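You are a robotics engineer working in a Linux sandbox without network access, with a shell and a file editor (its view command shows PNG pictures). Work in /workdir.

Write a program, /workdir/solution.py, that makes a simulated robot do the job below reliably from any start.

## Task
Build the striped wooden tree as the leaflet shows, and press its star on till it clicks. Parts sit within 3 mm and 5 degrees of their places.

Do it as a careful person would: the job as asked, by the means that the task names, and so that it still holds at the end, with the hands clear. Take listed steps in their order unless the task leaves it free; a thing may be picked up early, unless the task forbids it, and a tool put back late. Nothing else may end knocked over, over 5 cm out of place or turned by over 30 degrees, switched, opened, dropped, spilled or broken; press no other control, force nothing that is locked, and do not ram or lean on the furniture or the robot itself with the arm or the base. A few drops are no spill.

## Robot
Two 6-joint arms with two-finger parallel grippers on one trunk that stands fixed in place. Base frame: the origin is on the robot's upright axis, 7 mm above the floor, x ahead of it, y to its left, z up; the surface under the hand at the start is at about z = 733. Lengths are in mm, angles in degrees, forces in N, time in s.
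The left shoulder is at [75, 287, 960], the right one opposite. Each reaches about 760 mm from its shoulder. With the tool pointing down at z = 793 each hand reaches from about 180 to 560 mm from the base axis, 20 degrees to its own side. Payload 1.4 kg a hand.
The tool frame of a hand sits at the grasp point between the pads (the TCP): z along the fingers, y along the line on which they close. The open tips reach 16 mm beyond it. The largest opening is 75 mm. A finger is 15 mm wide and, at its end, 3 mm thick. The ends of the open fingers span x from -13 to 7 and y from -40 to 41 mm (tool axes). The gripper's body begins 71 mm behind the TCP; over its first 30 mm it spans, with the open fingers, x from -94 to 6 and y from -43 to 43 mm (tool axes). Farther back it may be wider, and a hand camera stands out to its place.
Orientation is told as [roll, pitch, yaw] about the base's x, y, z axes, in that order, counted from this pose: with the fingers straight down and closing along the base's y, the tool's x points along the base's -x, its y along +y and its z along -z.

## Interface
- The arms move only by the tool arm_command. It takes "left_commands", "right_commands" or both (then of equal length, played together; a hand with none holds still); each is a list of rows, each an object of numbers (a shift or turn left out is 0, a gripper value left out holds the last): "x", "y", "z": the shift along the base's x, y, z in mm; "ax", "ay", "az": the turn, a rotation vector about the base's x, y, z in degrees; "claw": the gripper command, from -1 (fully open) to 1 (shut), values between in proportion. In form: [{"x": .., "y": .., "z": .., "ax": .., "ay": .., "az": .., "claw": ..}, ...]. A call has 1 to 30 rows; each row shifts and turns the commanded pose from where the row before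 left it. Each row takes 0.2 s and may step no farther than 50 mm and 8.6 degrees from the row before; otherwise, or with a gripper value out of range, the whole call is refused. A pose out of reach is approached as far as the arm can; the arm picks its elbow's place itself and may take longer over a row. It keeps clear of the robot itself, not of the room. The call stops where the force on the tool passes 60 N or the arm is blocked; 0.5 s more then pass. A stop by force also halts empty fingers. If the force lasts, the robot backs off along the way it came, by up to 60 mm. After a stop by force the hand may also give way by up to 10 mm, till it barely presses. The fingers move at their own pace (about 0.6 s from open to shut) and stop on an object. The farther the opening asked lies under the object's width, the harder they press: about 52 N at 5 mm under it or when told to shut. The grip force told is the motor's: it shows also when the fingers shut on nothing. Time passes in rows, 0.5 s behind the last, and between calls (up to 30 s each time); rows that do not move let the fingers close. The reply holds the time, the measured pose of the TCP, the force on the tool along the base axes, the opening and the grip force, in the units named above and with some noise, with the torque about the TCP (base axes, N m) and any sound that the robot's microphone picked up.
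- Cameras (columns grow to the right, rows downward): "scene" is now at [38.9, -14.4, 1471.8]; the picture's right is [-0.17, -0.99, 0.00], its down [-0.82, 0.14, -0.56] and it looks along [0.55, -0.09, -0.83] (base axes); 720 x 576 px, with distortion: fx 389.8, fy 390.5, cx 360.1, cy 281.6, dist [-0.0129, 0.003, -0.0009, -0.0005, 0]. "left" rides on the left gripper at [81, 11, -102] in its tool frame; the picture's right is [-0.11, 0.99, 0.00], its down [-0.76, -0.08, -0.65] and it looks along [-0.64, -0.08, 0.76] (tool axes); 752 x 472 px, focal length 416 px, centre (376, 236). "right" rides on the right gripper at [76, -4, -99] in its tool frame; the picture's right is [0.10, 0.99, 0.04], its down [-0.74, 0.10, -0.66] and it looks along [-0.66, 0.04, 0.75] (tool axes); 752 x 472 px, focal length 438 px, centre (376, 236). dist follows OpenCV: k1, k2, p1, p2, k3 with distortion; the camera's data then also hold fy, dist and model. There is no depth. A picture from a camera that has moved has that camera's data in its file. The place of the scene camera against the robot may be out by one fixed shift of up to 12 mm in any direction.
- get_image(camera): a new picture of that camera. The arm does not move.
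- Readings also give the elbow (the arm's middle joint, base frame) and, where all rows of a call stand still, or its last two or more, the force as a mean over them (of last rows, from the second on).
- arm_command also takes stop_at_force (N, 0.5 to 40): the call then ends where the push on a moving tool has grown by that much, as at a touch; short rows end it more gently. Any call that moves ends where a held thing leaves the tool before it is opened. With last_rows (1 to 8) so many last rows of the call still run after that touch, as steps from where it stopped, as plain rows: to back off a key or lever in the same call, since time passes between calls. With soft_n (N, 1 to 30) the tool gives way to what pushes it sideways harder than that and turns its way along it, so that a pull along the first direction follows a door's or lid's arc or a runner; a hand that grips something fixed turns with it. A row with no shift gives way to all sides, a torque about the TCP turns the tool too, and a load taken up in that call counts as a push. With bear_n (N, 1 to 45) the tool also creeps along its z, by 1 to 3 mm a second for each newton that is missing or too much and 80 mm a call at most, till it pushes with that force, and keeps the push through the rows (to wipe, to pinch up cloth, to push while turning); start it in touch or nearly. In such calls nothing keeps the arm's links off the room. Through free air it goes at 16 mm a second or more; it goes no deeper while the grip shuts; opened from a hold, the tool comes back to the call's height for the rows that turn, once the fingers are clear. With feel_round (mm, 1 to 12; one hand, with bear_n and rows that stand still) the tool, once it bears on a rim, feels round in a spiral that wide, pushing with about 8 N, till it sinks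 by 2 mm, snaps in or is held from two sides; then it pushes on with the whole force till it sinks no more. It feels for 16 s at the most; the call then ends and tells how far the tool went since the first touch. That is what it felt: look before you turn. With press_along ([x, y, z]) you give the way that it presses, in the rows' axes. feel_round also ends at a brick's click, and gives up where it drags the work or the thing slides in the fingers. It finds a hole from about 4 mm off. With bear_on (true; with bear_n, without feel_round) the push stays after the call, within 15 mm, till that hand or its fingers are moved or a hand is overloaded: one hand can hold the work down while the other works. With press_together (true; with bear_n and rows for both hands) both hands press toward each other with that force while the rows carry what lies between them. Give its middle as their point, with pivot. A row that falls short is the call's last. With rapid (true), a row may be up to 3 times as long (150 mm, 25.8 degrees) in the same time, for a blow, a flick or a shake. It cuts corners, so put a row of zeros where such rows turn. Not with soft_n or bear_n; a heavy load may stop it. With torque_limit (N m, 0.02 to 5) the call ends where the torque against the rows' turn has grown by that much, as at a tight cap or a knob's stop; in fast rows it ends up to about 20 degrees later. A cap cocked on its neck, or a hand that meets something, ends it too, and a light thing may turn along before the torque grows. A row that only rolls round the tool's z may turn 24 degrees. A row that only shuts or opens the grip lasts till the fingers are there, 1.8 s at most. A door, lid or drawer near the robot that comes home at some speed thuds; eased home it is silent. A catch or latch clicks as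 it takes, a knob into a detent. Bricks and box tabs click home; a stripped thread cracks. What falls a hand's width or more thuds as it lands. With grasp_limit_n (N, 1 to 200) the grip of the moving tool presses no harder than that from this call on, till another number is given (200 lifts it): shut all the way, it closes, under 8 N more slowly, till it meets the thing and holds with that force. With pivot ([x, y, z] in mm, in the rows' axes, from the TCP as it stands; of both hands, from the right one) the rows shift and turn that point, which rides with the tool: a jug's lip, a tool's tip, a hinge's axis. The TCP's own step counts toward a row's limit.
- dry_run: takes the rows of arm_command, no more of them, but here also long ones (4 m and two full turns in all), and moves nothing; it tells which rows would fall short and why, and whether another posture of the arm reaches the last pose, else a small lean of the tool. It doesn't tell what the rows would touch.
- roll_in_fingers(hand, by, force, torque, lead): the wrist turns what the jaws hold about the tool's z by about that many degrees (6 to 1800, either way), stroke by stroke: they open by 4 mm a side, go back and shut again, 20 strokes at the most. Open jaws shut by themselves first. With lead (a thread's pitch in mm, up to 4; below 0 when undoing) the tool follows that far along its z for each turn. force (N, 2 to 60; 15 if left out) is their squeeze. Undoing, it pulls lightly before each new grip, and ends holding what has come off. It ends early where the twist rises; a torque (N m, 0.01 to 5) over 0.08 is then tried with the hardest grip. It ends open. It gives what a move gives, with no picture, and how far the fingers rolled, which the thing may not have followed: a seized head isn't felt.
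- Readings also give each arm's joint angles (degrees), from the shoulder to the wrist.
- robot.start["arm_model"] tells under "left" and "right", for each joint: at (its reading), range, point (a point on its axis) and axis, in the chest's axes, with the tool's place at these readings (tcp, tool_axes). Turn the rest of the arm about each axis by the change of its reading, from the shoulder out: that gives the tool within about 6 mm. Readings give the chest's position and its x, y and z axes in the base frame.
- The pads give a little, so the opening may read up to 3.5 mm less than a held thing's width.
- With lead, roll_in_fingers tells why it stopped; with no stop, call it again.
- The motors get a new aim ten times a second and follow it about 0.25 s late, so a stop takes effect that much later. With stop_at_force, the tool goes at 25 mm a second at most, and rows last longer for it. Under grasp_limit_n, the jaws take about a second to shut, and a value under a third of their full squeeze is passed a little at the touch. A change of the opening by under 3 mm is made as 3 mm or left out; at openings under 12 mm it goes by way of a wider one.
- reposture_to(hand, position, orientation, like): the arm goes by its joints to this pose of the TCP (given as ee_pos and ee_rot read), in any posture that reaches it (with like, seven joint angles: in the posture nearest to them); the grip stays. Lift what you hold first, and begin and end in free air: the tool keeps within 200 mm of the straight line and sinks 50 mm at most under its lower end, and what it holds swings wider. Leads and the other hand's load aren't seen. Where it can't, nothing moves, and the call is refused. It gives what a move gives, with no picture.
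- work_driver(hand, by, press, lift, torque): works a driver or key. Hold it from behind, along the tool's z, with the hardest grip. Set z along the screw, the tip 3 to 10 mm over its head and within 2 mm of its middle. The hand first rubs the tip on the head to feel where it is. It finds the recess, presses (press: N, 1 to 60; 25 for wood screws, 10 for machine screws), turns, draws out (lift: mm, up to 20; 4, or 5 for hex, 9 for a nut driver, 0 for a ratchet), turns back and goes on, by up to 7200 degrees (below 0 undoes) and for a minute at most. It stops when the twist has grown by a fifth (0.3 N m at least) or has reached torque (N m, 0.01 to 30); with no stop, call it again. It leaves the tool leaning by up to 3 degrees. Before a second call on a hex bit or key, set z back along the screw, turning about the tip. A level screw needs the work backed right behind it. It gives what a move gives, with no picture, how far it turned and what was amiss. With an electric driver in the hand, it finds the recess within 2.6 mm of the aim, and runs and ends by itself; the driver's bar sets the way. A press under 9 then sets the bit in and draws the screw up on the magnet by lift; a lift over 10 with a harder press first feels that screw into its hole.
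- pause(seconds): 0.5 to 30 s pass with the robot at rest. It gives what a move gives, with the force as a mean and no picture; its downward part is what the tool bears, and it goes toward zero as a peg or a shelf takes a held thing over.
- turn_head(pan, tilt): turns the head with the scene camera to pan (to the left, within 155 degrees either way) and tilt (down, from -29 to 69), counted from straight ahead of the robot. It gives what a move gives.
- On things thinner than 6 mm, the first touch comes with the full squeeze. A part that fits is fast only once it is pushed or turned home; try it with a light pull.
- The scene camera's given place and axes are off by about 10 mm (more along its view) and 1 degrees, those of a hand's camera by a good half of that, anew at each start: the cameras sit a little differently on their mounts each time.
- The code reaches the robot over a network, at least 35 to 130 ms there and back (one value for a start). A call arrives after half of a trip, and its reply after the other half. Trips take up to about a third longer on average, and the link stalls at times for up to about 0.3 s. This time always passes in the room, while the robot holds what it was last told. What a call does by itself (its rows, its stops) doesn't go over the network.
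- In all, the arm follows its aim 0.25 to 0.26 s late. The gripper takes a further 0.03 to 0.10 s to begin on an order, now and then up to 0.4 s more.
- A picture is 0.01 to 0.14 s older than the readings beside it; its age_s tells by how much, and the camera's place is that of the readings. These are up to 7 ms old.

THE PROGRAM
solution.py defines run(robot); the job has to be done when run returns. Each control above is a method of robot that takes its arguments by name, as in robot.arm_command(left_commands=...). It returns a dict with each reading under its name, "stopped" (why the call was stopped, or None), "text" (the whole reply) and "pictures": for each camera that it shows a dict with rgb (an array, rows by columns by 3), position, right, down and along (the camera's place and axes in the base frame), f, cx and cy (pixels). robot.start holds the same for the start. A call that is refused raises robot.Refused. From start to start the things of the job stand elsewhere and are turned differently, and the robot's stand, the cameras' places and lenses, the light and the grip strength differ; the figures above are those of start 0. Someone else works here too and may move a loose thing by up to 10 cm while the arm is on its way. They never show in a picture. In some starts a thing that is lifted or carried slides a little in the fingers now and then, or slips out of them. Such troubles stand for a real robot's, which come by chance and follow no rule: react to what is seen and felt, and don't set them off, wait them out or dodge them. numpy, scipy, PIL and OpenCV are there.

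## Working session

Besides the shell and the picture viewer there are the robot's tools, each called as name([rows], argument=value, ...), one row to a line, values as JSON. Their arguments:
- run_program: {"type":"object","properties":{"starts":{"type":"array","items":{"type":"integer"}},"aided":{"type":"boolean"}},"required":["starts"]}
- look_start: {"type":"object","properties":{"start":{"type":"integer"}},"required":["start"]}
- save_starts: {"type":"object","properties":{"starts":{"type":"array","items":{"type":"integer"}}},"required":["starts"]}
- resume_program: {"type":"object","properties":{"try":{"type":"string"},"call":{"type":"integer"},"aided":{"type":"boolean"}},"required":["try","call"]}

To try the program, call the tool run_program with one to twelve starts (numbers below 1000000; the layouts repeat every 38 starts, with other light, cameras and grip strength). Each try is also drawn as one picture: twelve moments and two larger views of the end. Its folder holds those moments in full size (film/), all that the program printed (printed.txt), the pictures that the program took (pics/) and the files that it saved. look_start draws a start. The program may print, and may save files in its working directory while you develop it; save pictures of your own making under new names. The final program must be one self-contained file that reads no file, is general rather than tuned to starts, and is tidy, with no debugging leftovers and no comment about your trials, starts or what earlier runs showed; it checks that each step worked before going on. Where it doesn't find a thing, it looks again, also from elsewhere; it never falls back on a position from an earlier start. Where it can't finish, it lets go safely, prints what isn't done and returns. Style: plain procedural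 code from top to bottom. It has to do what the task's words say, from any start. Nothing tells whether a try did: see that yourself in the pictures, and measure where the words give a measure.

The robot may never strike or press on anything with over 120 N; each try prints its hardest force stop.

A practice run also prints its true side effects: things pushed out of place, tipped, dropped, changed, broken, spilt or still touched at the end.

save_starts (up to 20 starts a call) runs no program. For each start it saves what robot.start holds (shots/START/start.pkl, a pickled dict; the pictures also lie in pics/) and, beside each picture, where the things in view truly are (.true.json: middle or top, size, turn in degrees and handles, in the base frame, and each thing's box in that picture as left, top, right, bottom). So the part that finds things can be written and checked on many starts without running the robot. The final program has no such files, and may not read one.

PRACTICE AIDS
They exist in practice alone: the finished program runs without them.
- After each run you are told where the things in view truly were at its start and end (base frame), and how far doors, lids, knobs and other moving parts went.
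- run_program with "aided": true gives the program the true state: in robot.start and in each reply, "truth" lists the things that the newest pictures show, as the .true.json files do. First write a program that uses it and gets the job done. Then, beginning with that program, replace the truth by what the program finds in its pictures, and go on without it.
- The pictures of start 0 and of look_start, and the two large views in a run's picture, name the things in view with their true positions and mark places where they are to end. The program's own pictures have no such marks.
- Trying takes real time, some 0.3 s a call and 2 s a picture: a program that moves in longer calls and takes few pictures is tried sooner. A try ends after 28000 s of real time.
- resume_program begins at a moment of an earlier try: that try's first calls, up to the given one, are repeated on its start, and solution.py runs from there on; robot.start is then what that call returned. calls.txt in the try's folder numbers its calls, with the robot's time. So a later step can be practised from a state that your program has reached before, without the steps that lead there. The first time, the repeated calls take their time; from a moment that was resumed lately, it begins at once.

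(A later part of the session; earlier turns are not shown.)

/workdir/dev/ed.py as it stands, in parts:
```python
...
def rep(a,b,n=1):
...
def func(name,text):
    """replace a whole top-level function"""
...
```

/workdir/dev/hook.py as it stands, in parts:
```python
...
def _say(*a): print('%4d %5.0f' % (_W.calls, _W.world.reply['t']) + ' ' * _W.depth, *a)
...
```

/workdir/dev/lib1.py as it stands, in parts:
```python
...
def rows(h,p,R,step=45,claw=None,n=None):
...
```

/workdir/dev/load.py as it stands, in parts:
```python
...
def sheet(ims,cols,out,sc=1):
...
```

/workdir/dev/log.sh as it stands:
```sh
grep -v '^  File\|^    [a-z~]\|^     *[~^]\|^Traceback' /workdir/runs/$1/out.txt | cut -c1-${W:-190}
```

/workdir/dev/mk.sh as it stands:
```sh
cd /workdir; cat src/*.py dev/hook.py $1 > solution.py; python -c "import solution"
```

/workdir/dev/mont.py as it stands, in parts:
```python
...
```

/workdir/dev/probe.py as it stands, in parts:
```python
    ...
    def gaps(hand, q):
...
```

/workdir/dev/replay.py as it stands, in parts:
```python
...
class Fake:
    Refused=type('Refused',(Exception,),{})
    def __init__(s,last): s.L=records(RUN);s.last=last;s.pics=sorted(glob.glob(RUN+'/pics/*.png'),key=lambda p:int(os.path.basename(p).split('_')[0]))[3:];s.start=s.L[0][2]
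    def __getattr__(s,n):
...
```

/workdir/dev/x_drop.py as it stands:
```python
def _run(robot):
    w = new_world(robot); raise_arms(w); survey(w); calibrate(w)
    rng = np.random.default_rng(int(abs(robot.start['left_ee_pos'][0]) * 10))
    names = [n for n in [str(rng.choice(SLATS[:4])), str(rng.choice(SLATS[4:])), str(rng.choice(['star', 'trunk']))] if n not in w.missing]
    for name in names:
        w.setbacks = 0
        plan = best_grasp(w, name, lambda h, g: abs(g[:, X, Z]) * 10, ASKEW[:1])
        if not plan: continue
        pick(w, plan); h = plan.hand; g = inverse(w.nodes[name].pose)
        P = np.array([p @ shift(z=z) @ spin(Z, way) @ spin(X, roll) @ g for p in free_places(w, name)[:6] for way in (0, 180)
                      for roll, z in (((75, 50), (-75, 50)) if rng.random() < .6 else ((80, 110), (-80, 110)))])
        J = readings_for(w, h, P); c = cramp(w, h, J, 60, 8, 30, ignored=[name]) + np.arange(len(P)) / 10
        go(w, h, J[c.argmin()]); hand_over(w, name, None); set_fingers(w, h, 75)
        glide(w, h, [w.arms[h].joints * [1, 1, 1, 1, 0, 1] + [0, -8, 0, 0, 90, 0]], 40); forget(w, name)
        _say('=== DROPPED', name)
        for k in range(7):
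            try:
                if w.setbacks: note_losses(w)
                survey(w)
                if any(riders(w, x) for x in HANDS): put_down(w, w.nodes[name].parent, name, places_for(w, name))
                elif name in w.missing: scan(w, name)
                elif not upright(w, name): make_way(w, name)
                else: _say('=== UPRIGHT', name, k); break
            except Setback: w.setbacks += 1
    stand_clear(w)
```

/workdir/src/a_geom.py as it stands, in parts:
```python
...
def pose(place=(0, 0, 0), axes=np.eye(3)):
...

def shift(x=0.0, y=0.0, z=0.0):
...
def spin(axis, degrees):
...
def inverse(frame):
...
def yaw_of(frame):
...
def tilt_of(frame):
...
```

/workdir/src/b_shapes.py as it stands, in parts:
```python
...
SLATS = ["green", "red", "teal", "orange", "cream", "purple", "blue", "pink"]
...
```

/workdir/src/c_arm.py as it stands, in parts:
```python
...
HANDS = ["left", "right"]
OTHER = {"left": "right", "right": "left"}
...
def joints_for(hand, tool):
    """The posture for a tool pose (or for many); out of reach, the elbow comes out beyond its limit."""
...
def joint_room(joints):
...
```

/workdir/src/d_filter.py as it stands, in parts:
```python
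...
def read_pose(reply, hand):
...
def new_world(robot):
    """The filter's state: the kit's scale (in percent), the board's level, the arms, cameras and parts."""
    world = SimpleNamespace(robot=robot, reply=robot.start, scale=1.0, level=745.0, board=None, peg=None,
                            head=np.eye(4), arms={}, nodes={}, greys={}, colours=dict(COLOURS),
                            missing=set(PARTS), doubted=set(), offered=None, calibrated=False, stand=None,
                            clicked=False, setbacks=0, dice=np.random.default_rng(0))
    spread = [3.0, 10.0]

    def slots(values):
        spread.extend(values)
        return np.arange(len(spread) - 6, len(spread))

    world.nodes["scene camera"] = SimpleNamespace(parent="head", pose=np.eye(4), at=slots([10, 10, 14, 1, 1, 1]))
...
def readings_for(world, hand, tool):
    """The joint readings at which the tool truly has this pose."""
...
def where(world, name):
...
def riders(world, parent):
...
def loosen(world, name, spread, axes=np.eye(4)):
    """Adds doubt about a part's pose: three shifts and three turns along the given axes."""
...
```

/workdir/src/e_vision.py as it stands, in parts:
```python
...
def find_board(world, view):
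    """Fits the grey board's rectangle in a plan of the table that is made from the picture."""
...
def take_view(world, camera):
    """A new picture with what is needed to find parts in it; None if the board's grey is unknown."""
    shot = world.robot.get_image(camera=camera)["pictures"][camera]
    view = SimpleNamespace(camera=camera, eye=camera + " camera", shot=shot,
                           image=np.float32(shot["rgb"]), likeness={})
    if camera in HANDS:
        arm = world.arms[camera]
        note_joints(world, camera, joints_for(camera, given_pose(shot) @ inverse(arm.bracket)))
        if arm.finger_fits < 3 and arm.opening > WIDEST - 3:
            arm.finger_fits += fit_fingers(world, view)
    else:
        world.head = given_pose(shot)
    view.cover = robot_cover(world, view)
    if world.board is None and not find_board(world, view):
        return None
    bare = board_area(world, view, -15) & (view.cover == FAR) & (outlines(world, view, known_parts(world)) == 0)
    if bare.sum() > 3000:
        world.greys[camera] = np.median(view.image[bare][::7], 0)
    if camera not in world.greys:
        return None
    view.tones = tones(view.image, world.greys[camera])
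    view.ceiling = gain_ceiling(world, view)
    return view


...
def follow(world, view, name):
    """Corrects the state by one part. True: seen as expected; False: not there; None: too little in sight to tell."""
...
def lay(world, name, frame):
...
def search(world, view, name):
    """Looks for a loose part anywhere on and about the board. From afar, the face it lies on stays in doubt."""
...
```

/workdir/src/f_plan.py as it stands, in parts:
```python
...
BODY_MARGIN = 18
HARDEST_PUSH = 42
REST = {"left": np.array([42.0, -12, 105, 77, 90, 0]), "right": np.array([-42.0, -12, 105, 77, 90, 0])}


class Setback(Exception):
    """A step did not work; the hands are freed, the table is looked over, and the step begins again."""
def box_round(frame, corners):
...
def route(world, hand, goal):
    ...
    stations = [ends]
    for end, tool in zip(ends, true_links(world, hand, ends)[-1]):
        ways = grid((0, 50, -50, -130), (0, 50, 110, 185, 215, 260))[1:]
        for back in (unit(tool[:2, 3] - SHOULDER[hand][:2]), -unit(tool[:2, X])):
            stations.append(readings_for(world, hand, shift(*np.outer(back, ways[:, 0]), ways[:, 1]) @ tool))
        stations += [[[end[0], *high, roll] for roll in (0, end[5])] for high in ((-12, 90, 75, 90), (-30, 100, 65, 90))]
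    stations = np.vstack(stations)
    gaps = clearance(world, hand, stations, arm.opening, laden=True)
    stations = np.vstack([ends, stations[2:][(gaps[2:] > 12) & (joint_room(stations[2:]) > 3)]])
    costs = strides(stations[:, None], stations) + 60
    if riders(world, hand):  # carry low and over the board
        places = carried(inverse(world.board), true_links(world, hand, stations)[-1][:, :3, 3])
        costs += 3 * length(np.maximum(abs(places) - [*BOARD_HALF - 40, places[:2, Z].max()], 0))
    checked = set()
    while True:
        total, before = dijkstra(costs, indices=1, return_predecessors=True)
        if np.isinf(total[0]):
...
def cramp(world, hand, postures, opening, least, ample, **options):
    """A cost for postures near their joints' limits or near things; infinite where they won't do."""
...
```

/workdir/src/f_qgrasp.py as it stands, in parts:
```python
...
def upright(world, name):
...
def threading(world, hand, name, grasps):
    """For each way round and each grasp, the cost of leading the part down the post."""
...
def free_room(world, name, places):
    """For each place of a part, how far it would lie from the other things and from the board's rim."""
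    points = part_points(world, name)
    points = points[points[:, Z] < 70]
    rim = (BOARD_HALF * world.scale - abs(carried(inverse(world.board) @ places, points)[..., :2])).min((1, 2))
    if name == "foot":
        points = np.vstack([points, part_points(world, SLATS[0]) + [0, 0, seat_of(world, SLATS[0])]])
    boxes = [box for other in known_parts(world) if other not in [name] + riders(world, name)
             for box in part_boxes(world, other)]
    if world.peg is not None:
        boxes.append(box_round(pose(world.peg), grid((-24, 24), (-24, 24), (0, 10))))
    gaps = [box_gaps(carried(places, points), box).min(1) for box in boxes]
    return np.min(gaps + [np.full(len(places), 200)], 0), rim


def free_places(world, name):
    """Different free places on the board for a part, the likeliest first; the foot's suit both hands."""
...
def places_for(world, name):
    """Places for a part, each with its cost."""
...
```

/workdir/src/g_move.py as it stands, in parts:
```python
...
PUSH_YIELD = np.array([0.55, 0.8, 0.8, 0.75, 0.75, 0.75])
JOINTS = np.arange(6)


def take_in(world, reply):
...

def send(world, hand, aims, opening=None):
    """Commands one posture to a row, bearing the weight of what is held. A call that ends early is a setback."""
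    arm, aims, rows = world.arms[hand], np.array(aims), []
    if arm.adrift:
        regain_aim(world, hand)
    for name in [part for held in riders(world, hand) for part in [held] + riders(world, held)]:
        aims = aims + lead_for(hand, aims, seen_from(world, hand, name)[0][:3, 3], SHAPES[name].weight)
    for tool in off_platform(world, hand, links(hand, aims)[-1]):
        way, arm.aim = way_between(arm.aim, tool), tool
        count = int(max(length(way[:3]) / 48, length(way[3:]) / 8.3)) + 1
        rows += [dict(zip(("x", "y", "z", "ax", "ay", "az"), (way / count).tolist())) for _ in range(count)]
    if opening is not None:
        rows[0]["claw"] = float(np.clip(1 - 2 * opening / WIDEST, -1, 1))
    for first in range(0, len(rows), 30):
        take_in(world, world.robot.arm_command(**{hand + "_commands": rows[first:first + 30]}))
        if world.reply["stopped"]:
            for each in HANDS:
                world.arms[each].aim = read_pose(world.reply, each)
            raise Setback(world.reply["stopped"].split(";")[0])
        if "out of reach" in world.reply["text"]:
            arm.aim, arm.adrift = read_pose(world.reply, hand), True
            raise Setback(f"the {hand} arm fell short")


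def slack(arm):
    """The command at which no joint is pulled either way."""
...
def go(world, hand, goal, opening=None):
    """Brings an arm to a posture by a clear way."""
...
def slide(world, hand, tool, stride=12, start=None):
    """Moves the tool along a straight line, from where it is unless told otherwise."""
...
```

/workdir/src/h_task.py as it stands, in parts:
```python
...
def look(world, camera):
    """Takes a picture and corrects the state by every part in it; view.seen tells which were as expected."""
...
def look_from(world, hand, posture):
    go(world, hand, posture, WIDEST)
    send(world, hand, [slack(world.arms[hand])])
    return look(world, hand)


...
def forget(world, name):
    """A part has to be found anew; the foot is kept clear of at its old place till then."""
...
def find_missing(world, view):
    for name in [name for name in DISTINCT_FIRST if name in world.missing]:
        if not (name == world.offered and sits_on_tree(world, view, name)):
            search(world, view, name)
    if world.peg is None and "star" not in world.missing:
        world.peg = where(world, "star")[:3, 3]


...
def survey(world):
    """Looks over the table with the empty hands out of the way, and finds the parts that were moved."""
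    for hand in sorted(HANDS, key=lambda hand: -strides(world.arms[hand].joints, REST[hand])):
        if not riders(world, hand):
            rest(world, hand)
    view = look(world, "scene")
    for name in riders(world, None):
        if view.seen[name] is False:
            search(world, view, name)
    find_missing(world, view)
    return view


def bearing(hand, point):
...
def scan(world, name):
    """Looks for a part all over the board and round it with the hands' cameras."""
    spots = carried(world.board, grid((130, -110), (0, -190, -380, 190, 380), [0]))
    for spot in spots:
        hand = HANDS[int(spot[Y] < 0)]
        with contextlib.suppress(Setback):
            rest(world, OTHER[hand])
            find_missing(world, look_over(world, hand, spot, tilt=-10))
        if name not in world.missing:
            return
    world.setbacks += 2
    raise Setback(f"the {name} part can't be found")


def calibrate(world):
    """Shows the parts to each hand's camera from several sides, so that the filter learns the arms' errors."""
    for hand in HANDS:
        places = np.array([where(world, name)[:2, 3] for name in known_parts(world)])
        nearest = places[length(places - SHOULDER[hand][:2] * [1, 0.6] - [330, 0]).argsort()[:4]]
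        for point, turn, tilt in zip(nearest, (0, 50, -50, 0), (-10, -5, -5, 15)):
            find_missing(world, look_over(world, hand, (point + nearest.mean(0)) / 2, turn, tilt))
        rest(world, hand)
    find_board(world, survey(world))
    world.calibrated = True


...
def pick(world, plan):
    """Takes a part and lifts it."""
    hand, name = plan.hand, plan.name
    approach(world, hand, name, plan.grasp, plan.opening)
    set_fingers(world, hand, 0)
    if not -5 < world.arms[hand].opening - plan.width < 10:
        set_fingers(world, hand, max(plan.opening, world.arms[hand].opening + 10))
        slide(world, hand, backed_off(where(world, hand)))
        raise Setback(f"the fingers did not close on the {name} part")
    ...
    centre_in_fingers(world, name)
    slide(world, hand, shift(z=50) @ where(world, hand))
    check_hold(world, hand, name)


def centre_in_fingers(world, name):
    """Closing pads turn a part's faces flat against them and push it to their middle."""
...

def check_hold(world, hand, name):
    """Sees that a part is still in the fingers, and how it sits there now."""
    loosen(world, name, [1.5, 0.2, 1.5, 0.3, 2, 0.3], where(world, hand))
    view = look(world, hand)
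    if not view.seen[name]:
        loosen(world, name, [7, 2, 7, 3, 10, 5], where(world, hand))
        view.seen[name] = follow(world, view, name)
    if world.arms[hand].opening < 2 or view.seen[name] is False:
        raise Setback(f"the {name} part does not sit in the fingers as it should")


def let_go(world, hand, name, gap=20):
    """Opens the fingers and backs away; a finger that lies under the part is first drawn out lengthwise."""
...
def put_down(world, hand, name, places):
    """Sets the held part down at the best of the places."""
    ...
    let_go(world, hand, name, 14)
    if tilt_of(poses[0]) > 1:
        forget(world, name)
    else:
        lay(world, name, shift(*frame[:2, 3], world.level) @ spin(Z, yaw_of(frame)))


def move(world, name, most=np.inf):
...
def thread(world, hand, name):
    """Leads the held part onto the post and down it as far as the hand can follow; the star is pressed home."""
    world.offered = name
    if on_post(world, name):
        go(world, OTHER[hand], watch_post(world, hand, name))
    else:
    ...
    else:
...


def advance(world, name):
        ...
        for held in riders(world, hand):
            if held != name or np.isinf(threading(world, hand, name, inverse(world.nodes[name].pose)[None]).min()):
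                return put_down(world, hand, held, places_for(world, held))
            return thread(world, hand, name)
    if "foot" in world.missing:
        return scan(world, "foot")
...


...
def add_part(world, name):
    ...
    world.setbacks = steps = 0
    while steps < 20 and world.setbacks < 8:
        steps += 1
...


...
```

```bash
cd /workdir && cat > dev/t11.py <<'E'
exec(open('/workdir/dev/load.py').read())
import re
np.set_printoptions(precision=1, suppress=True, linewidth=220)
for run in sorted(glob.glob('/workdir/runs/'+sys.argv[1])):
  f=open(run+'/rec.pkl','rb');L=[]
  while True:
    try: L.append(pickle.load(f))
    except EOFError: break
  for hand in HANDS:
    aim=read_pose(L[0][2],hand)
    for i,(n,k,v) in enumerate(L):
        if n=='reposture_to' and k['hand']==hand: aim=read_pose({hand+'_ee_pos':k['position'],hand+'_ee_rot':k['orientation']},hand)
        if n=='arm_command' and hand+'_commands' in k:
            out=[]
            for r in k[hand+'_commands']:
                R=Rotation.from_rotvec([r['ax'],r['ay'],r['az']],degrees=True).as_matrix()
                aim=pose(aim[:3,3]+[r['x'],r['y'],r['z']],R@aim[:3,:3]); out.append(np.r_[aim[:3,3],joints_for(hand,aim)])
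            m=re.search(r'\(row (\d+): .*',v['text']) or re.search(r'stopped in row (\d+).*(blocked|force).*?;',v['text'])
            if m:
                kk=int(m.group(1)); print(run[-10:],hand,i,m.group(0)); print('   ',out[kk-1],'at',v[hand+'_ee_pos'],v[hand+'_joint angles'])
            if 'out of reach' in v['text']: aim=read_pose(v,hand)
        if v.get('stopped'): aim=read_pose(v,hand)
E
python dev/t11.py '024_*'; ls runs/024_start11/film; python dev/mont.py dev/a.png 2 1 0 runs/024_start11/film/$(ls runs/024_start11/film | grep -v end | tail -1) runs/024_start3/film/$(ls runs/024_start3/film | grep -v end | tail -1)
```

```text
24_start11 right 44 stopped in row 19 (right hand): the arm was blocked (forearm on something outside);
    [ 294.8 -100.2  802.3    9.4   59.3  102.6   81.    36.   112.4] at [314.3, -114.7, 809.6] [6.7, 56.0, 0.0, 101.1, 79.1, 39.8, 110.0]
24_start13 left 43 (row 13: joint 4 at its end (1 is at the shoulder); short by 13.0 mm and 5.0 degrees)
    [ 295.    64.4 1037.   -53.6   23.2   64.8   90.9   68.4  -16.6] at [280.4, 66.5, 1042.8] [53.9, 16.9, 0.0, 71.1, 86.8, 107.6, 13.5]
24_start22 right 62 (row 15: joint 4 at its end (1 is at the shoulder); short by 4.0 mm and 5.0 degrees)
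    [ 400.7 -116.6  806.4   15.1   73.2   44.3   94.2   47.9  -45.7] at [404.9, -115.9, 802.9] [16.8, 66.7, 0.0, 53.2, 84.3, 52.7, -42.5]
024_start3 left 65 (row 19: joint 4 at its end (1 is at the shoulder); short by 6.0 mm and 3.0 degrees)
    [454.  354.  819.5 -16.2  65.8  76.6  90.4  33.2 110.4] at [442.6, 359.4, 821.8] [15.4, 62.4, 0.0, 80.6, 86.5, 143.7, -108.6]
024_start5 left 45 (row 12: joint 4 at its end (1 is at the shoulder); short by 4.0 mm and 4.0 degrees)
    [ 359.   275.5 1059.4  -18.    12.4   75.3   89.3   72.8   28.2] at [352.8, 275.0, 1057.9] [16.6, 9.6, 0.0, 77.9, 87.2, 104.6, -25.1]
024_start7 right 45 (row 21: joint 4 at its end (1 is at the shoulder); short by 5.0 mm and 3.0 degrees)
    [ 412.9 -150.2  815.8   -1.3   65.2   77.8   90.4   37.2  107.8] at [408.5, -148.2, 818.0] [-0.5, 62.2, 0.0, 80.4, 86.2, 39.7, 106.9]
00_0s.png
01_5s.png
02_15s.png
03_25s.png
04_30s.png
05_38s.png
06_52s.png
07_59s.png
08_59s.png
09_66s.png
10_80s.png
11_80s.png
```

View /workdir/dev/a.png

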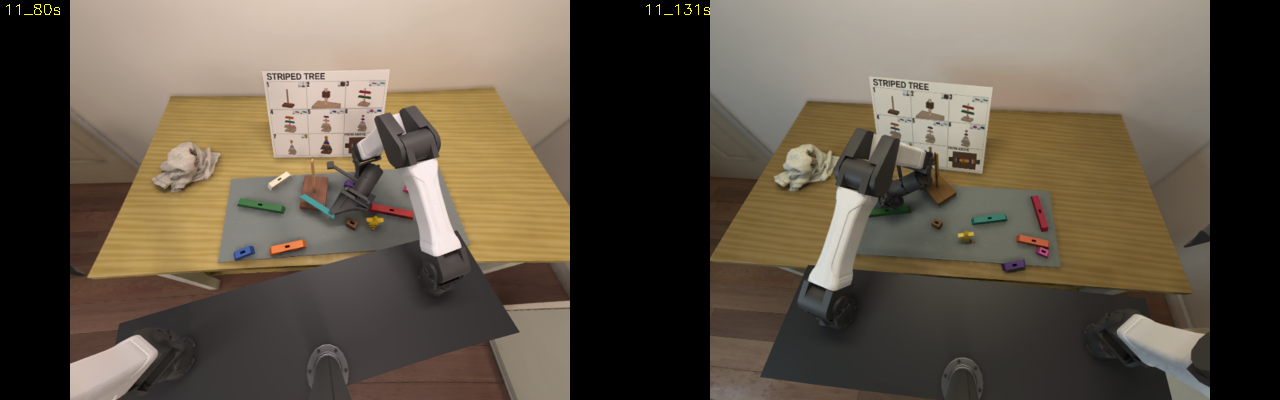

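```bash
cd /workdir && sh dev/log.sh 024_start19 | awk '$1>=117' | cut -c1-150; python dev/replay.py 024_start19 122 125 130 145 148 152
```

```text
 117   247    look left 6  
 117   247    search left star True (array([491.8,  42.3, 734.7]), -85, 90)
 119   251    look left 6  
 120   254    slid [-0.  -0.   0.3  0.3 -0.   0.1] F [-1.3, 0.8, 2.0]
 121   254    look left 5  
 122   255    settled left True [ 0.7 -1.  -0.1 -0.1 -0.1 -0.1]
 123   256   fingers 0 48.6 52.9
 124   259   slid [-0.7  0.7 -4.6  0.4  0.4  0.1] F [0.6, -0.8, -0.3]
 125   259   look left 4 !star:0.21/42 inhand [ 0.   9.4 49.6]
 125   259   SETBACK the star part does not sit in the fingers as it should
 126   260 fingers 0 48.6 52.6
 127   260 look scene 9  inhand [ 0.   9.4 49.6]
 127   260 put_down left star
 130   270  look left 7 !star:0.20/12 inhand [ 0.   9.4 49.6]
 130   270  SETBACK the star part does not sit in the fingers as it should
 131   271  >>> [('stopped', 'stopped in row 3 (left hand): the held thing left the tool; the commanded pose is now the measured one')]
 131   271  SETBACK stopped in row 3 (left hand): the held thing left the tool
 132   272 fingers 0 0.0 41.0
 132   272 forget star
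 137   284 look scene 10 !star:0.20/7 
 137   284 search scene star True (array([395.3,  40.3, 733.7]), -105, 90)
 137   284 make_way star
 137   284  move star
 137   284   approach left star
 139   291    forget star
 140   291    look left 8  
 140   291    search left star True (array([395.6,  40. , 733.4]), -105, 90)
 142   294    look left 8  
 143   298    slid [ 0.3 -0.4 -0.5  0.1 -0.   0. ] F [-0.5, -0.1, 0.9]
 144   298    look left 8  
 144   298    settled left True [-0.3 -1.4  0.9  0.1  0.1  0.1]
 145   299   fingers 0 51.6 53.3
 146   302   slid [ 0.2  0.4 -0.9  0.1  0.1 -0. ] F [0.0, -0.3, -1.5]
 147   302   look left 8 star:0.76/1 inhand [-0.1 10.6 50. ]
 147   302   put_down left star
 152   317    look left 2 star:0.62/1 inhand [-0.  10.5 49.4]
 153   320    slid [ 1.2  0.3  1.8  0.1 -0.4 -0. ] F [-1.9, -0.1, 0.6]
 153   320    settled star True [ 1.6  0.3  1.8  0.1 -0.4 -0. ]
 153   320    let_go left star
 154   321     fingers 66 65.6 0.0
 155   324     slid [-2.3 -0.3 -3.4 -0.   0.7  0.1] F [0.2, 0.2, -1.9]
 158   331 look scene 11  
 158   331 === UPRIGHT star 4DIVERGED at 63
```

View /workdir/dev/a.png

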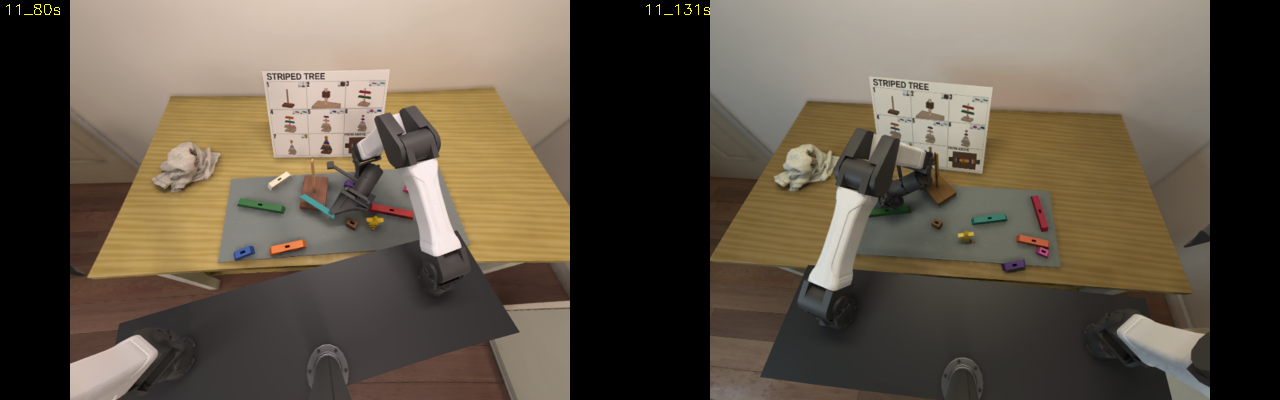

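```bash
cd /workdir && cat > dev/raw.py <<'E'
# usage: raw.py run calls... : raw pictures of these calls
exec(open('/workdir/dev/load.py').read())
RUN=glob.glob('/workdir/runs/'+sys.argv[1])[0]
f=open(RUN+'/rec.pkl','rb');L=[]
while True:
    try: L.append(pickle.load(f))
    except EOFError: break
pics=sorted(glob.glob(RUN+'/pics/*.png'),key=lambda p:int(os.path.basename(p).split('_')[0]))[3:]
idx=[i for i,(n,k,v) in enumerate(L) if n=='get_image']; ims=[]
for c in map(int,sys.argv[2:]):
    p=pics[idx.index(c)]; im=cv2.imread(p); im=im if 'scene' in p else im[::-1,::-1].copy()
    cv2.putText(im,str(c),(5,22),0,.8,(0,255,255),2); ims.append(im)
sheet(ims,2 if len(ims)==4 else min(3,len(ims)),'/workdir/dev/a.png',float(os.environ.get('S',.6)))
E
python dev/raw.py 024_start19 121 125 130 144 147 152
```

```text
(no output)
```

View /workdir/dev/a.png

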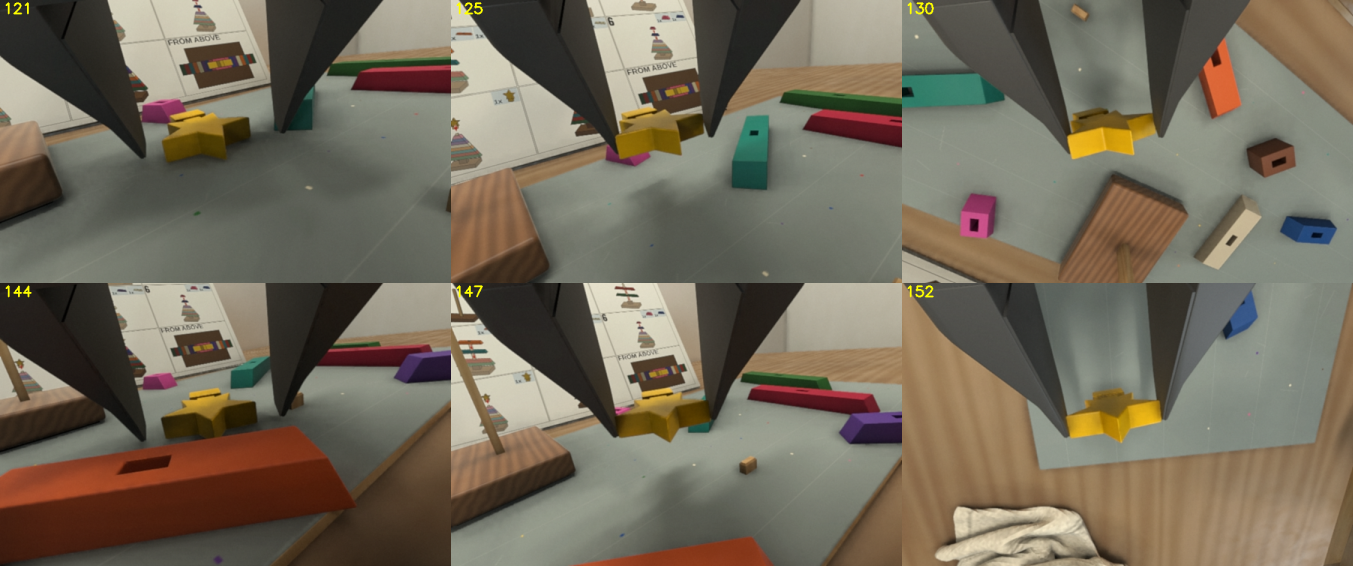

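```bash
cd /workdir && python - <<'E'
exec(open('/workdir/dev/ed.py').read())
rep('def send(world, hand, aims, opening=None):','def send(world, hand, aims, opening=None, **options):')
rep('world.robot.arm_command(**{hand + "_commands": rows[first:first + 30]}))','world.robot.arm_command(**{hand + "_commands": rows[first:first + 30]}, **options))')
func('set_fingers','''
def set_fingers(world, hand, opening, squeeze=FULL_SQUEEZE):
    send(world, hand, [slack(world.arms[hand])] * (4 if squeeze == FULL_SQUEEZE else 8), opening, grasp_limit_n=squeeze)
''')
rep("JOINTS = np.arange(6)\n","JOINTS = np.arange(6)\nFULL_SQUEEZE, LIGHT_SQUEEZE = 200, 9\n")
rep("""    set_fingers(world, hand, 0)
    if not -5""","""    by_the_rays = name == "star" and not upright(world, name)
    set_fingers(world, hand, 0, LIGHT_SQUEEZE if by_the_rays else FULL_SQUEEZE)
    if not -5""")
rep("""    slide(world, hand, shift(z=50) @ where(world, hand))
    check_hold(world, hand, name)
""","""    world.offers = 0
    slide(world, hand, shift(z=50) @ where(world, hand))
    if not check_hold(world, hand, name):
        world.offers = MOST_OFFERS
""")
func('check_hold','''
def check_hold(world, hand, name):
    """Sees that a part is still in the fingers, and tells whether it is clear how it sits there."""
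    loosen(world, name, [1.5, 0.2, 1.5, 0.3, 2, 0.3], where(world, hand))
    view = look(world, hand)
    if world.arms[hand].opening < 2:
        raise Setback(f"the {name} part has slipped from the fingers")
    if not view.seen[name]:
        loosen(world, name, [7, 2, 7, 5, 10, 5], where(world, hand))
        view.seen[name] = follow(world, view, name)
    return view.seen[name] is not False
''')
rep("""    check_hold(world, hand, name)
    slide(world, hand, poses[0] @""","""    sure = check_hold(world, hand, name)
    slide(world, hand, poses[0] @""")
rep("    if tilt_of(poses[0]) > 1:\n        forget(world, name)\n    else:\n        lay(world, name, shift(*frame[:2, 3], world.level) @ spin(Z, yaw_of(frame)))",
    "    lay(world, name, shift(*frame[:2, 3], world.level) @ spin(Z, yaw_of(frame)))\n    if tilt_of(poses[0]) > 1 or not sure:\n        forget(world, name)")
rep("""    check_hold(world, hand, name)
    if not look(world, OTHER[hand]).seen["foot"]:
        raise Setback("the foot is not where it was")
""","""    sure = check_hold(world, hand, name)
    view = look(world, OTHER[hand])
    if not view.seen["foot"]:
        raise Setback("the foot is not where it was")
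    if not (sure or view.seen[name]):
        raise Setback(f"the {name} part does not sit in the fingers as it should")
""")
rep("""    world.offered = name
""","""    world.offered, world.offers = name, world.offers + 1
""")
rep("""            if held != name or np.isinf(threading(world, hand, name, inverse(world.nodes[name].pose)[None]).min()):
                return put_down(world, hand, held, places_for(world, held))
            return thread(world, hand, name)
""","""            if (held == name and world.offers < MOST_OFFERS
                    and np.isfinite(threading(world, hand, name, inverse(world.nodes[name].pose)[None]).min())):
                return thread(world, hand, name)
            return put_down(world, hand, held, places_for(world, held))
""")
rep("offered=None, calibrated","offered=None, offers=0, calibrated")
rep("HARDEST_PUSH = 42\n","HARDEST_PUSH = 42\nMOST_OFFERS, MOST_SETBACKS, MOST_STEPS = 3, 16, 36\n")
rep("while steps < 20 and world.setbacks < 8:","while steps < MOST_STEPS and world.setbacks < MOST_SETBACKS:")
rep("    world.setbacks += 2\n","    world.setbacks += 4\n")
rep("""            set_fingers(world, hand, 0)
            if world.arms[hand].opening < 2:""","""            send(world, hand, [slack(world.arms[hand])])
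            if world.arms[hand].opening < 2:""")
rep("""    stations = np.vstack([ends, stations[2:]""","""    if gaps[1] < -5 or joint_room(goal) < 0:
        raise Setback(f"the {hand} arm has no room where it is to go")
    stations = np.vstack([ends, stations[2:]""")
# board moves
rep("""    if world.peg is None and "star" not in world.missing:
        world.peg = where(world, "star")[:3, 3]""","""    if world.peg is None and world.calibrated and "star" not in world.missing:
        world.peg = inverse(world.board) @ where(world, "star")""")
rep("box_round(pose(world.peg), grid","box_round(world.board @ world.peg, grid")
rep("""    view = look(world, "scene")
    for name in riders(world, None):
        if view.seen[name] is False:
            search(world, view, name)
    find_missing(world, view)
    return view
""","""    view = look(world, "scene")
    moved = [name for name in riders(world, None) if view.seen[name] is False]
    if "foot" in moved or world.stand is None:
        find_board(world, view)
    for name in moved:
        search(world, view, name)
    find_missing(world, view)
""")
rep("""    find_board(world, survey(world))
    world.calibrated""","""    world.calibrated""")
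E
python - <<'E'
s=open('/workdir/dev/x_drop.py').read()
a=s.index("        P = np.array"); b=s.index("        _say('=== DROPPED'")
s=s[:a]+'''        roll = 68 if rng.random() < .55 or name not in SLATS else 62
        z = 42 if roll == 68 else rng.uniform(90, 170)
        P = np.array([p @ shift(z=z) @ spin(Z, way) @ spin(X, r) @ g for p in free_places(w, name) for way in (0, 180) for r in (roll, -roll)])
        J = readings_for(w, h, P); c = cramp(w, h, J, 40, 5, 30, ignored=[name]) + np.arange(len(P)) / 10
        if not np.isfinite(c.min()): put_down(w, h, name, places_for(w, name)); survey(w); continue
        go(w, h, J[c.argmin()]); let_go(w, h, name, 16); forget(w, name)
'''+s[b:]
s=s.replace("calibrate(w)\n","calibrate(w); survey(w)\n").replace("str(rng.choice(['star', 'trunk']))","'trunk', 'star'")
open('/workdir/dev/x_drop.py','w').write(s)
E
sh dev/mk.sh dev/x_drop.py
```

```text
(no output)
```

run_program(starts=[3,5,7,9,13,22])

```text
start 3: the program ran to its end; ended at 139 s after 67 calls; force stops 0; side effects: the hand isn't clear of st green; picture: runs/025_start3/film.png
truly, at the start (base frame, mm): tree foot middle [491.0, 148.0, 840.0], turned 54.0 degrees; tree trunk middle [359.0, 128.0, 756.0], turned 68.0 degrees; green tree slat middle [393.0, 311.0, 752.0], turned -78.0 degrees; red tree slat middle [441.0, -226.0, 752.0], turned 12.0 degrees; teal tree slat middle [397.0, -51.0, 752.0], turned -77.0 degrees; orange tree slat middle [230.0, 136.0, 750.0], turned 99.0 degrees; cream tree slat middle [504.0, 293.0, 752.0], turned 4.0 degrees; purple tree slat middle [244.0, -135.0, 751.0], turned 106.0 degrees; blue tree slat middle [330.0, 266.0, 752.0], turned -66.0 degrees; pink tree slat middle [308.0, -232.0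, 752.0], turned 79.0 degrees; tree star middle [317.0, 25.0, 775.0], turned 102.0 degrees; tree parts board middle [387.0, 95.0, 745.0], turned -88.0 degrees
truly, at the end (base frame, mm): tree foot middle [491.0, 148.0, 840.0], turned 54.0 degrees; tree trunk middle [359.0, 128.0, 756.0], turned 68.0 degrees; green tree slat middle [393.0, 311.0, 752.0], turned -78.0 degrees; red tree slat middle [441.0, -226.0, 752.0], turned 12.0 degrees; teal tree slat middle [397.0, -51.0, 752.0], turned -77.0 degrees; orange tree slat middle [450.0, -170.0, 752.0], turned -159.0 degrees; cream tree slat middle [504.0, 293.0, 752.0], turned 4.0 degrees; purple tree slat middle [244.0, -135.0, 751.0], turned 106.0 degrees; blue tree slat middle [344.0, 444.0, 752.0], turned 29.0 degrees; pink tree slat middle [308.0, -232.0, 752.0], turned 79.0 degrees; tree star middle [317.0, 25.0, 775.0], turned 102.0 degrees; painted t-shirt middle [552.0, 670.0, 770.0], its own corners (two of the hem, then the upper outer ends) [[631.0, 677.0, 739.0], [559.0, 667.0, 739.0], [500.0, 767.0, 739.0], [609.0, 595.0, 739.0]], the middle of its top edge [468.0, 690.0, 743.0], 20% lying open; tree parts board middle [387.0, 95.0, 745.0], turned -88.0 degrees; tree leaflet middle [706.0, 190.0, 871.0], turned -93.0 degrees
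<run_path>.Setback: the left arm can't reach that far

start 5: the program ran to its end; ended at 573 s after 282 calls; force stops 0; side effects: none; picture: runs/025_start5/film.png
truly, at the start (base frame, mm): tree foot middle [515.0, -63.0, 850.0], turned 22.0 degrees; tree trunk middle [490.0, 81.0, 763.0], turned -145.0 degrees; green tree slat middle [376.0, -227.0, 759.0], turned -169.0 degrees; red tree slat middle [510.0, 262.0, 759.0], turned -103.0 degrees; teal tree slat middle [585.0, -292.0, 759.0], turned -165.0 degrees; orange tree slat middle [377.0, 250.0, 759.0], turned -100.0 degrees; cream tree slat middle [582.0, 198.0, 759.0], turned -56.0 degrees; purple tree slat middle [528.0, -195.0, 759.0], turned -27.0 degrees; blue tree slat middle [329.0, 275.0, 759.0], turned 70.0 degrees; pink tree slat middle [310.0, -345.0, 759.0], turned 0.0 degrees; tree star middle [363.0, -84.0, 783.0], turned 86.0 degrees; tree parts board middle [450.0, 6.0, 752.0], turned -94.0 degrees
truly, at the end (base frame, mm): tree foot middle [515.0, -62.0, 850.0], turned 22.0 degrees; tree trunk middle [436.0, 134.0, 762.0], turned -34.0 degrees; green tree slat middle [377.0, -227.0, 759.0], turned -169.0 degrees; red tree slat middle [466.0, 350.0, 759.0], turned -24.0 degrees; teal tree slat middle [586.0, -292.0, 759.0], turned -166.0 degrees; orange tree slat middle [377.0, 251.0, 759.0], turned -100.0 degrees; cream tree slat middle [582.0, 198.0, 759.0], turned -56.0 degrees; purple tree slat middle [529.0, -194.0, 759.0], turned -27.0 degrees; blue tree slat middle [330.0, 275.0, 759.0], turned 70.0 degrees; pink tree slat middle [349.0, 29.0, 759.0], turned -46.0 degrees; tree star middle [398.0, 41.0, 758.0], turned -11.0 degrees
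 280   566   SETBACK the fingers did not close on the star part

start 7: the program ran to its end; ended at 176 s after 94 calls; force stops 0; side effects: none; picture: runs/025_start7/film.png
truly, at the start (base frame, mm): tree foot middle [490.0, 79.0, 838.0], turned 46.0 degrees; tree trunk middle [366.0, 143.0, 753.0], turned -9.0 degrees; green tree slat middle [460.0, 258.0, 749.0], turned -80.0 degrees; red tree slat middle [571.0, -262.0, 749.0], turned -27.0 degrees; teal tree slat middle [348.0, -117.0, 749.0], turned -34.0 degrees; orange tree slat middle [284.0, 59.0, 749.0], turned -79.0 degrees; cream tree slat middle [521.0, 264.0, 749.0], turned 105.0 degrees; purple tree slat middle [536.0, -131.0, 749.0], turned -69.0 degrees; blue tree slat middle [289.0, 238.0, 749.0], turned -105.0 degrees; pink tree slat middle [539.0, -57.0, 749.0], turned 76.0 degrees; tree star middle [338.0, -45.0, 772.0], turned 108.0 degrees; tree parts board middle [427.0, 39.0, 742.0], turned -86.0 degrees; tree leaflet middle [730.0, 92.0, 867.0], turned -79.0 degrees
truly, at the end (base frame, mm): tree foot middle [490.0, 79.0, 838.0], turned 46.0 degrees; tree trunk middle [397.0, 216.0, 753.0], turned 23.0 degrees; green tree slat middle [460.0, 258.0, 749.0], turned -80.0 degrees; red tree slat middle [571.0, -262.0, 749.0], turned -27.0 degrees; teal tree slat middle [386.0, 23.0, 749.0], turned -29.0 degrees; orange tree slat middle [284.0, 59.0, 749.0], turned -79.0 degrees; cream tree slat middle [521.0, 264.0, 749.0], turned 105.0 degrees; purple tree slat middle [536.0, -131.0, 749.0], turned -69.0 degrees; blue tree slat middle [289.0, 238.0, 749.0], turned -105.0 degrees; pink tree slat middle [425.0, -115.0, 749.0], turned 13.0 degrees; tree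 star middle [338.0, -45.0, 772.0], turned 108.0 degrees; tree parts board middle [427.0, 39.0, 742.0], turned -86.0 degrees; tree leaflet middle [730.0, 92.0, 867.0], turned -79.0 degrees; painted t-shirt middle [537.0, 628.0, 767.0], its own corners (two of the hem, then the upper outer ends) [[615.0, 640.0, 736.0], [544.0, 625.0, 736.0], [478.0, 721.0, 736.0], [599.0, 557.0, 736.0]], the middle of its top edge [451.0, 641.0, 740.0], 20% lying open
<run_path>.Setback: the left arm can't reach that far

start 9: the program ran to its end; ended at 91 s after 48 calls; force stops 0; side effects: none; picture: runs/025_start9/film.png
truly, at the start (base frame, mm): tree foot middle [471.0, 87.0, 843.0], turned 55.0 degrees; tree trunk middle [338.0, 121.0, 754.0], turned -98.0 degrees; green tree slat middle [482.0, -72.0, 750.0], turned 164.0 degrees; red tree slat middle [429.0, 256.0, 750.0], turned 127.0 degrees; teal tree slat middle [537.0, -205.0, 750.0], turned 109.0 degrees; orange tree slat middle [277.0, 256.0, 750.0], turned 123.0 degrees; cream tree slat middle [522.0, 305.0, 750.0], turned -74.0 degrees; purple tree slat middle [364.0, -307.0, 750.0], turned 147.0 degrees; blue tree slat middle [345.0, 328.0, 750.0], turned 100.0 degrees; pink tree slat middle [445.0, -200.0, 750.0], turned -126.0 degrees; tree star middle [344.0, -65.0, 775.0], turned 111.0 degrees; tree parts board middle [424.0, 56.0, 743.0], turned -82.0 degrees; tree leaflet middle [708.0, 53.0, 868.0], turned -82.0 degrees
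truly, at the end (base frame, mm): tree foot middle [471.0, 87.0, 843.0], turned 55.0 degrees; tree trunk middle [338.0, 121.0, 754.0], turned -98.0 degrees; green tree slat middle [482.0, -72.0, 750.0], turned 164.0 degrees; red tree slat middle [472.0, 203.0, 750.0], turned 174.0 degrees; teal tree slat middle [537.0, -205.0, 750.0], turned 109.0 degrees; orange tree slat middle [277.0, 256.0, 750.0], turned 123.0 degrees; cream tree slat middle [522.0, 305.0, 750.0], turned -74.0 degrees; purple tree slat middle [364.0, -307.0, 750.0], turned 147.0 degrees; blue tree slat middle [345.0, 328.0, 750.0], turned 100.0 degrees; pink tree slat middle [445.0, -200.0, 750.0], turned -126.0 degrees; tree star middle [344.0, -65.0, 775.0], turned 111.0 degrees; tree parts board middle [424.0, 56.0, 743.0], turned -82.0 degrees; tree leaflet middle [708.0, 53.0, 868.0], turned -82.0 degrees; painted t-shirt middle [523.0, 646.0, 767.0], its own corners (two of the hem, then the upper outer ends) [[601.0, 662.0, 737.0], [531.0, 643.0, 737.0], [461.0, 737.0, 737.0], [588.0, 578.0, 737.0]], the middle of its top edge [437.0, 657.0, 741.0], 20% lying open
<run_path>.Setback: the left arm can't reach that far

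start 13: the program ran to its end; ended at 171 s after 85 calls; force stops 0; side effects: none; picture: runs/025_start13/film.png
truly, at the start (base frame, mm): tree foot middle [477.0, -56.0, 845.0], turned 179.0 degrees; tree trunk middle [347.0, -47.0, 755.0], turned -74.0 degrees; green tree slat middle [478.0, 217.0, 752.0], turned -67.0 degrees; red tree slat middle [495.0, -346.0, 752.0], turned -72.0 degrees; teal tree slat middle [487.0, -182.0, 752.0], turned 14.0 degrees; orange tree slat middle [317.0, 253.0, 752.0], turned -102.0 degrees; cream tree slat middle [564.0, 118.0, 752.0], turned -106.0 degrees; purple tree slat middle [309.0, -343.0, 752.0], turned -91.0 degrees; blue tree slat middle [411.0, 178.0, 752.0], turned 59.0 degrees; pink tree slat middle [302.0, -129.0, 752.0], turned -137.0 degrees; tree star middle [350.0, -163.0, 776.0], turned -94.0 degrees; tree parts board middle [431.0, -48.0, 744.0], turned -92.0 degrees
truly, at the end (base frame, mm): tree foot middle [477.0, -56.0, 845.0], turned 179.0 degrees; tree trunk middle [347.0, -47.0, 755.0], turned -74.0 degrees; green tree slat middle [478.0, 217.0, 752.0], turned -67.0 degrees; red tree slat middle [495.0, -346.0, 752.0], turned -72.0 degrees; teal tree slat middle [487.0, -182.0, 752.0], turned 14.0 degrees; orange tree slat middle [408.0, 82.0, 752.0], turned -132.0 degrees; cream tree slat middle [564.0, 118.0, 752.0], turned -106.0 degrees; purple tree slat middle [402.0, -262.0, 752.0], turned -69.0 degrees; blue tree slat middle [412.0, 178.0, 752.0], turned 59.0 degrees; pink tree slat middle [302.0, -129.0, 752.0], turned -137.0 degrees; tree star middle [350.0, -163.0, 776.0], turned -94.0 degrees; tree parts board middle [431.0, -48.0, 744.0], turned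 -92.0 degrees; tree leaflet middle [742.0, -145.0, 869.0], turned -88.0 degrees
<run_path>.Setback: stopped in row 9 (right hand): the held thing left the tool

start 22: the program ran to its end; ended at 318 s after 150 calls; force stops 0; side effects: none; picture: runs/025_start22/film.png
truly, at the start (base frame, mm): tree foot middle [507.0, 58.0, 857.0], turned -13.0 degrees; tree trunk middle [375.0, 15.0, 768.0], turned 3.0 degrees; green tree slat middle [384.0, -374.0, 764.0], turned 155.0 degrees; red tree slat middle [454.0, -225.0, 764.0], turned -36.0 degrees; teal tree slat middle [464.0, 205.0, 764.0], turned -83.0 degrees; orange tree slat middle [288.0, 255.0, 764.0], turned 161.0 degrees; cream tree slat middle [415.0, 253.0, 764.0], turned 83.0 degrees; purple tree slat middle [308.0, -188.0, 764.0], turned -80.0 degrees; blue tree slat middle [289.0, 65.0, 764.0], turned 113.0 degrees; pink tree slat middle [398.0, -133.0, 764.0], turned 55.0 degrees; tree star middle [314.0, -82.0, 788.0], turned 92.0 degrees; tree parts board middle [400.0, -20.0, 757.0], turned -98.0 degrees; tree leaflet middle [684.0, -30.0, 882.0], turned -101.0 degrees
truly, at the end (base frame, mm): tree foot middle [507.0, 58.0, 857.0], turned -13.0 degrees; tree trunk middle [416.0, -79.0, 768.0], turned 32.0 degrees; green tree slat middle [384.0, -374.0, 764.0], turned 155.0 degrees; red tree slat middle [454.0, -225.0, 764.0], turned -36.0 degrees; teal tree slat middle [515.0, 319.0, 764.0], turned 148.0 degrees; orange tree slat middle [288.0, 255.0, 764.0], turned 161.0 degrees; cream tree slat middle [415.0, 253.0, 764.0], turned 83.0 degrees; purple tree slat middle [308.0, -188.0, 764.0], turned -80.0 degrees; blue tree slat middle [289.0, 65.0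, 764.0], turned 113.0 degrees; pink tree slat middle [418.0, 175.0, 764.0], turned -69.0 degrees; tree star middle [349.0, 13.0, 782.0], turned 15.0 degrees
 150   318 === UPRIGHT star 2
```

```bash
cd /workdir; sh dev/mk.sh; for s in 3 5 7 9 13 22; do echo == $s; sh dev/log.sh 025_start$s | grep 'SETB\|Error\|===\|drag\|scan\|search.*True' | sed 's/array//; s/  */ /g; s/search //; s/True//; s/\.[0-9 ]//g' | cut -c1-110; done
```

```text
== 3
 48 100 === DROPPED orange
 52 110 scene orange  (([ 451, -171, 736]), 22, 2)
 52 110 === UPRIGHT orange 0
 67 139 SETBACK the left arm can't reach that far
== 5
 49 96 === DROPPED red
 52 102 scene red  (([470, 349, 749]), 156, 1)
 52 102 === UPRIGHT red 0
 69 137 === DROPPED pink
 72 144 scene pink  (([295, -20, 766]), 148, 171)
 76 156 right pink  (([294, -20, 764]), 146, 165)
 87 172 SETBACK stopped in row 7 (right hand): the held thing left the tool
 93 185 scene pink  (([338, 31, 760]), -41, 92)
 96 193 left pink  (([337, 31, 760]), -41, 90)
 114 225 scene pink  (([353, 29, 748]), 136, 0)
 114 225 === UPRIGHT pink 2
 132 256 === DROPPED trunk
 135 262 scene trunk  (([438, 133, 748]), 144, 0)
 135 262 === UPRIGHT trunk 0
 151 302 === DROPPED star
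 154 309 scene star  (([402, 68, 756]), -25, 90)
 154 309 drag star
 157 318 left star  (([404, 68, 756]), -24, 90)
 169 343 scene star  (([409, 64, 756]), -24, 90)
 169 343 drag star
 173 356 left star  (([409, 63, 756]), -24, 90)
 186 384 scene star  (([409, 60, 756]), -24, 90)
 189 392 right star  (([411, 59, 756]), -24, 90)
 206 420 SETBACK the fingers did not close on the star part
 229 461 SETBACK the fingers did not close on the star part
 253 505 SETBACK the fingers did not close on the star part
 268 538 SETBACK the fingers did not close on the star part
 280 566 SETBACK the fingers did not close on the star part
== 7
 49 95 === DROPPED teal
 52 101 scene teal  (([391, 23, 737]), 151, 7)
 52 101 === UPRIGHT teal 0
 75 142 === DROPPED pink
 78 147 scene pink  (([ 429, -115, 735]), 12, 1)
 78 147 === UPRIGHT pink 0
 94 176 SETBACK the left arm can't reach that far
== 9
 48 91 SETBACK the left arm can't reach that far
== 13
 47 93 === DROPPED orange
 51 102 scene orange  (([345, 222, 749]), 35, 88)
 54 110 left orange  (([345, 222, 749]), 35, 91)
 73 150 scene orange  (([407, 82, 738]), 48, 8)
 73 150 === UPRIGHT orange 1
 85 171 SETBACK stopped in row 9 (right hand): the held thing left the tool
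== 22
 47 95 === DROPPED teal
 50 102 scene teal  (([512, 321, 750]), 147, 1)
 50 102 === UPRIGHT teal 0
 68 137 === DROPPED pink
 71 144 scene pink  (([415, 177, 750]), 111, 1)
 71 144 === UPRIGHT pink 0
 88 178 === DROPPED trunk
 91 185 scene trunk  (([412, -77, 750]), 31, 0)
 91 185 === UPRIGHT trunk 0
 107 226 === DROPPED star
 110 233 scene star  (([358, 70, 758]), -37, 90)
 113 241 right star  (([357, 69, 758]), -37, 90)
 130 269 SETBACK the fingers did not close on the star part
 132 275 scene star  (([353, 79, 758]), -27, 90)
 132 275 drag star
 136 287 left star  (([351, 80, 758]), -25, 90)
 150 318 scene star  (([339, 13, 750]), 10, 0)
 150 318 === UPRIGHT star 2
```

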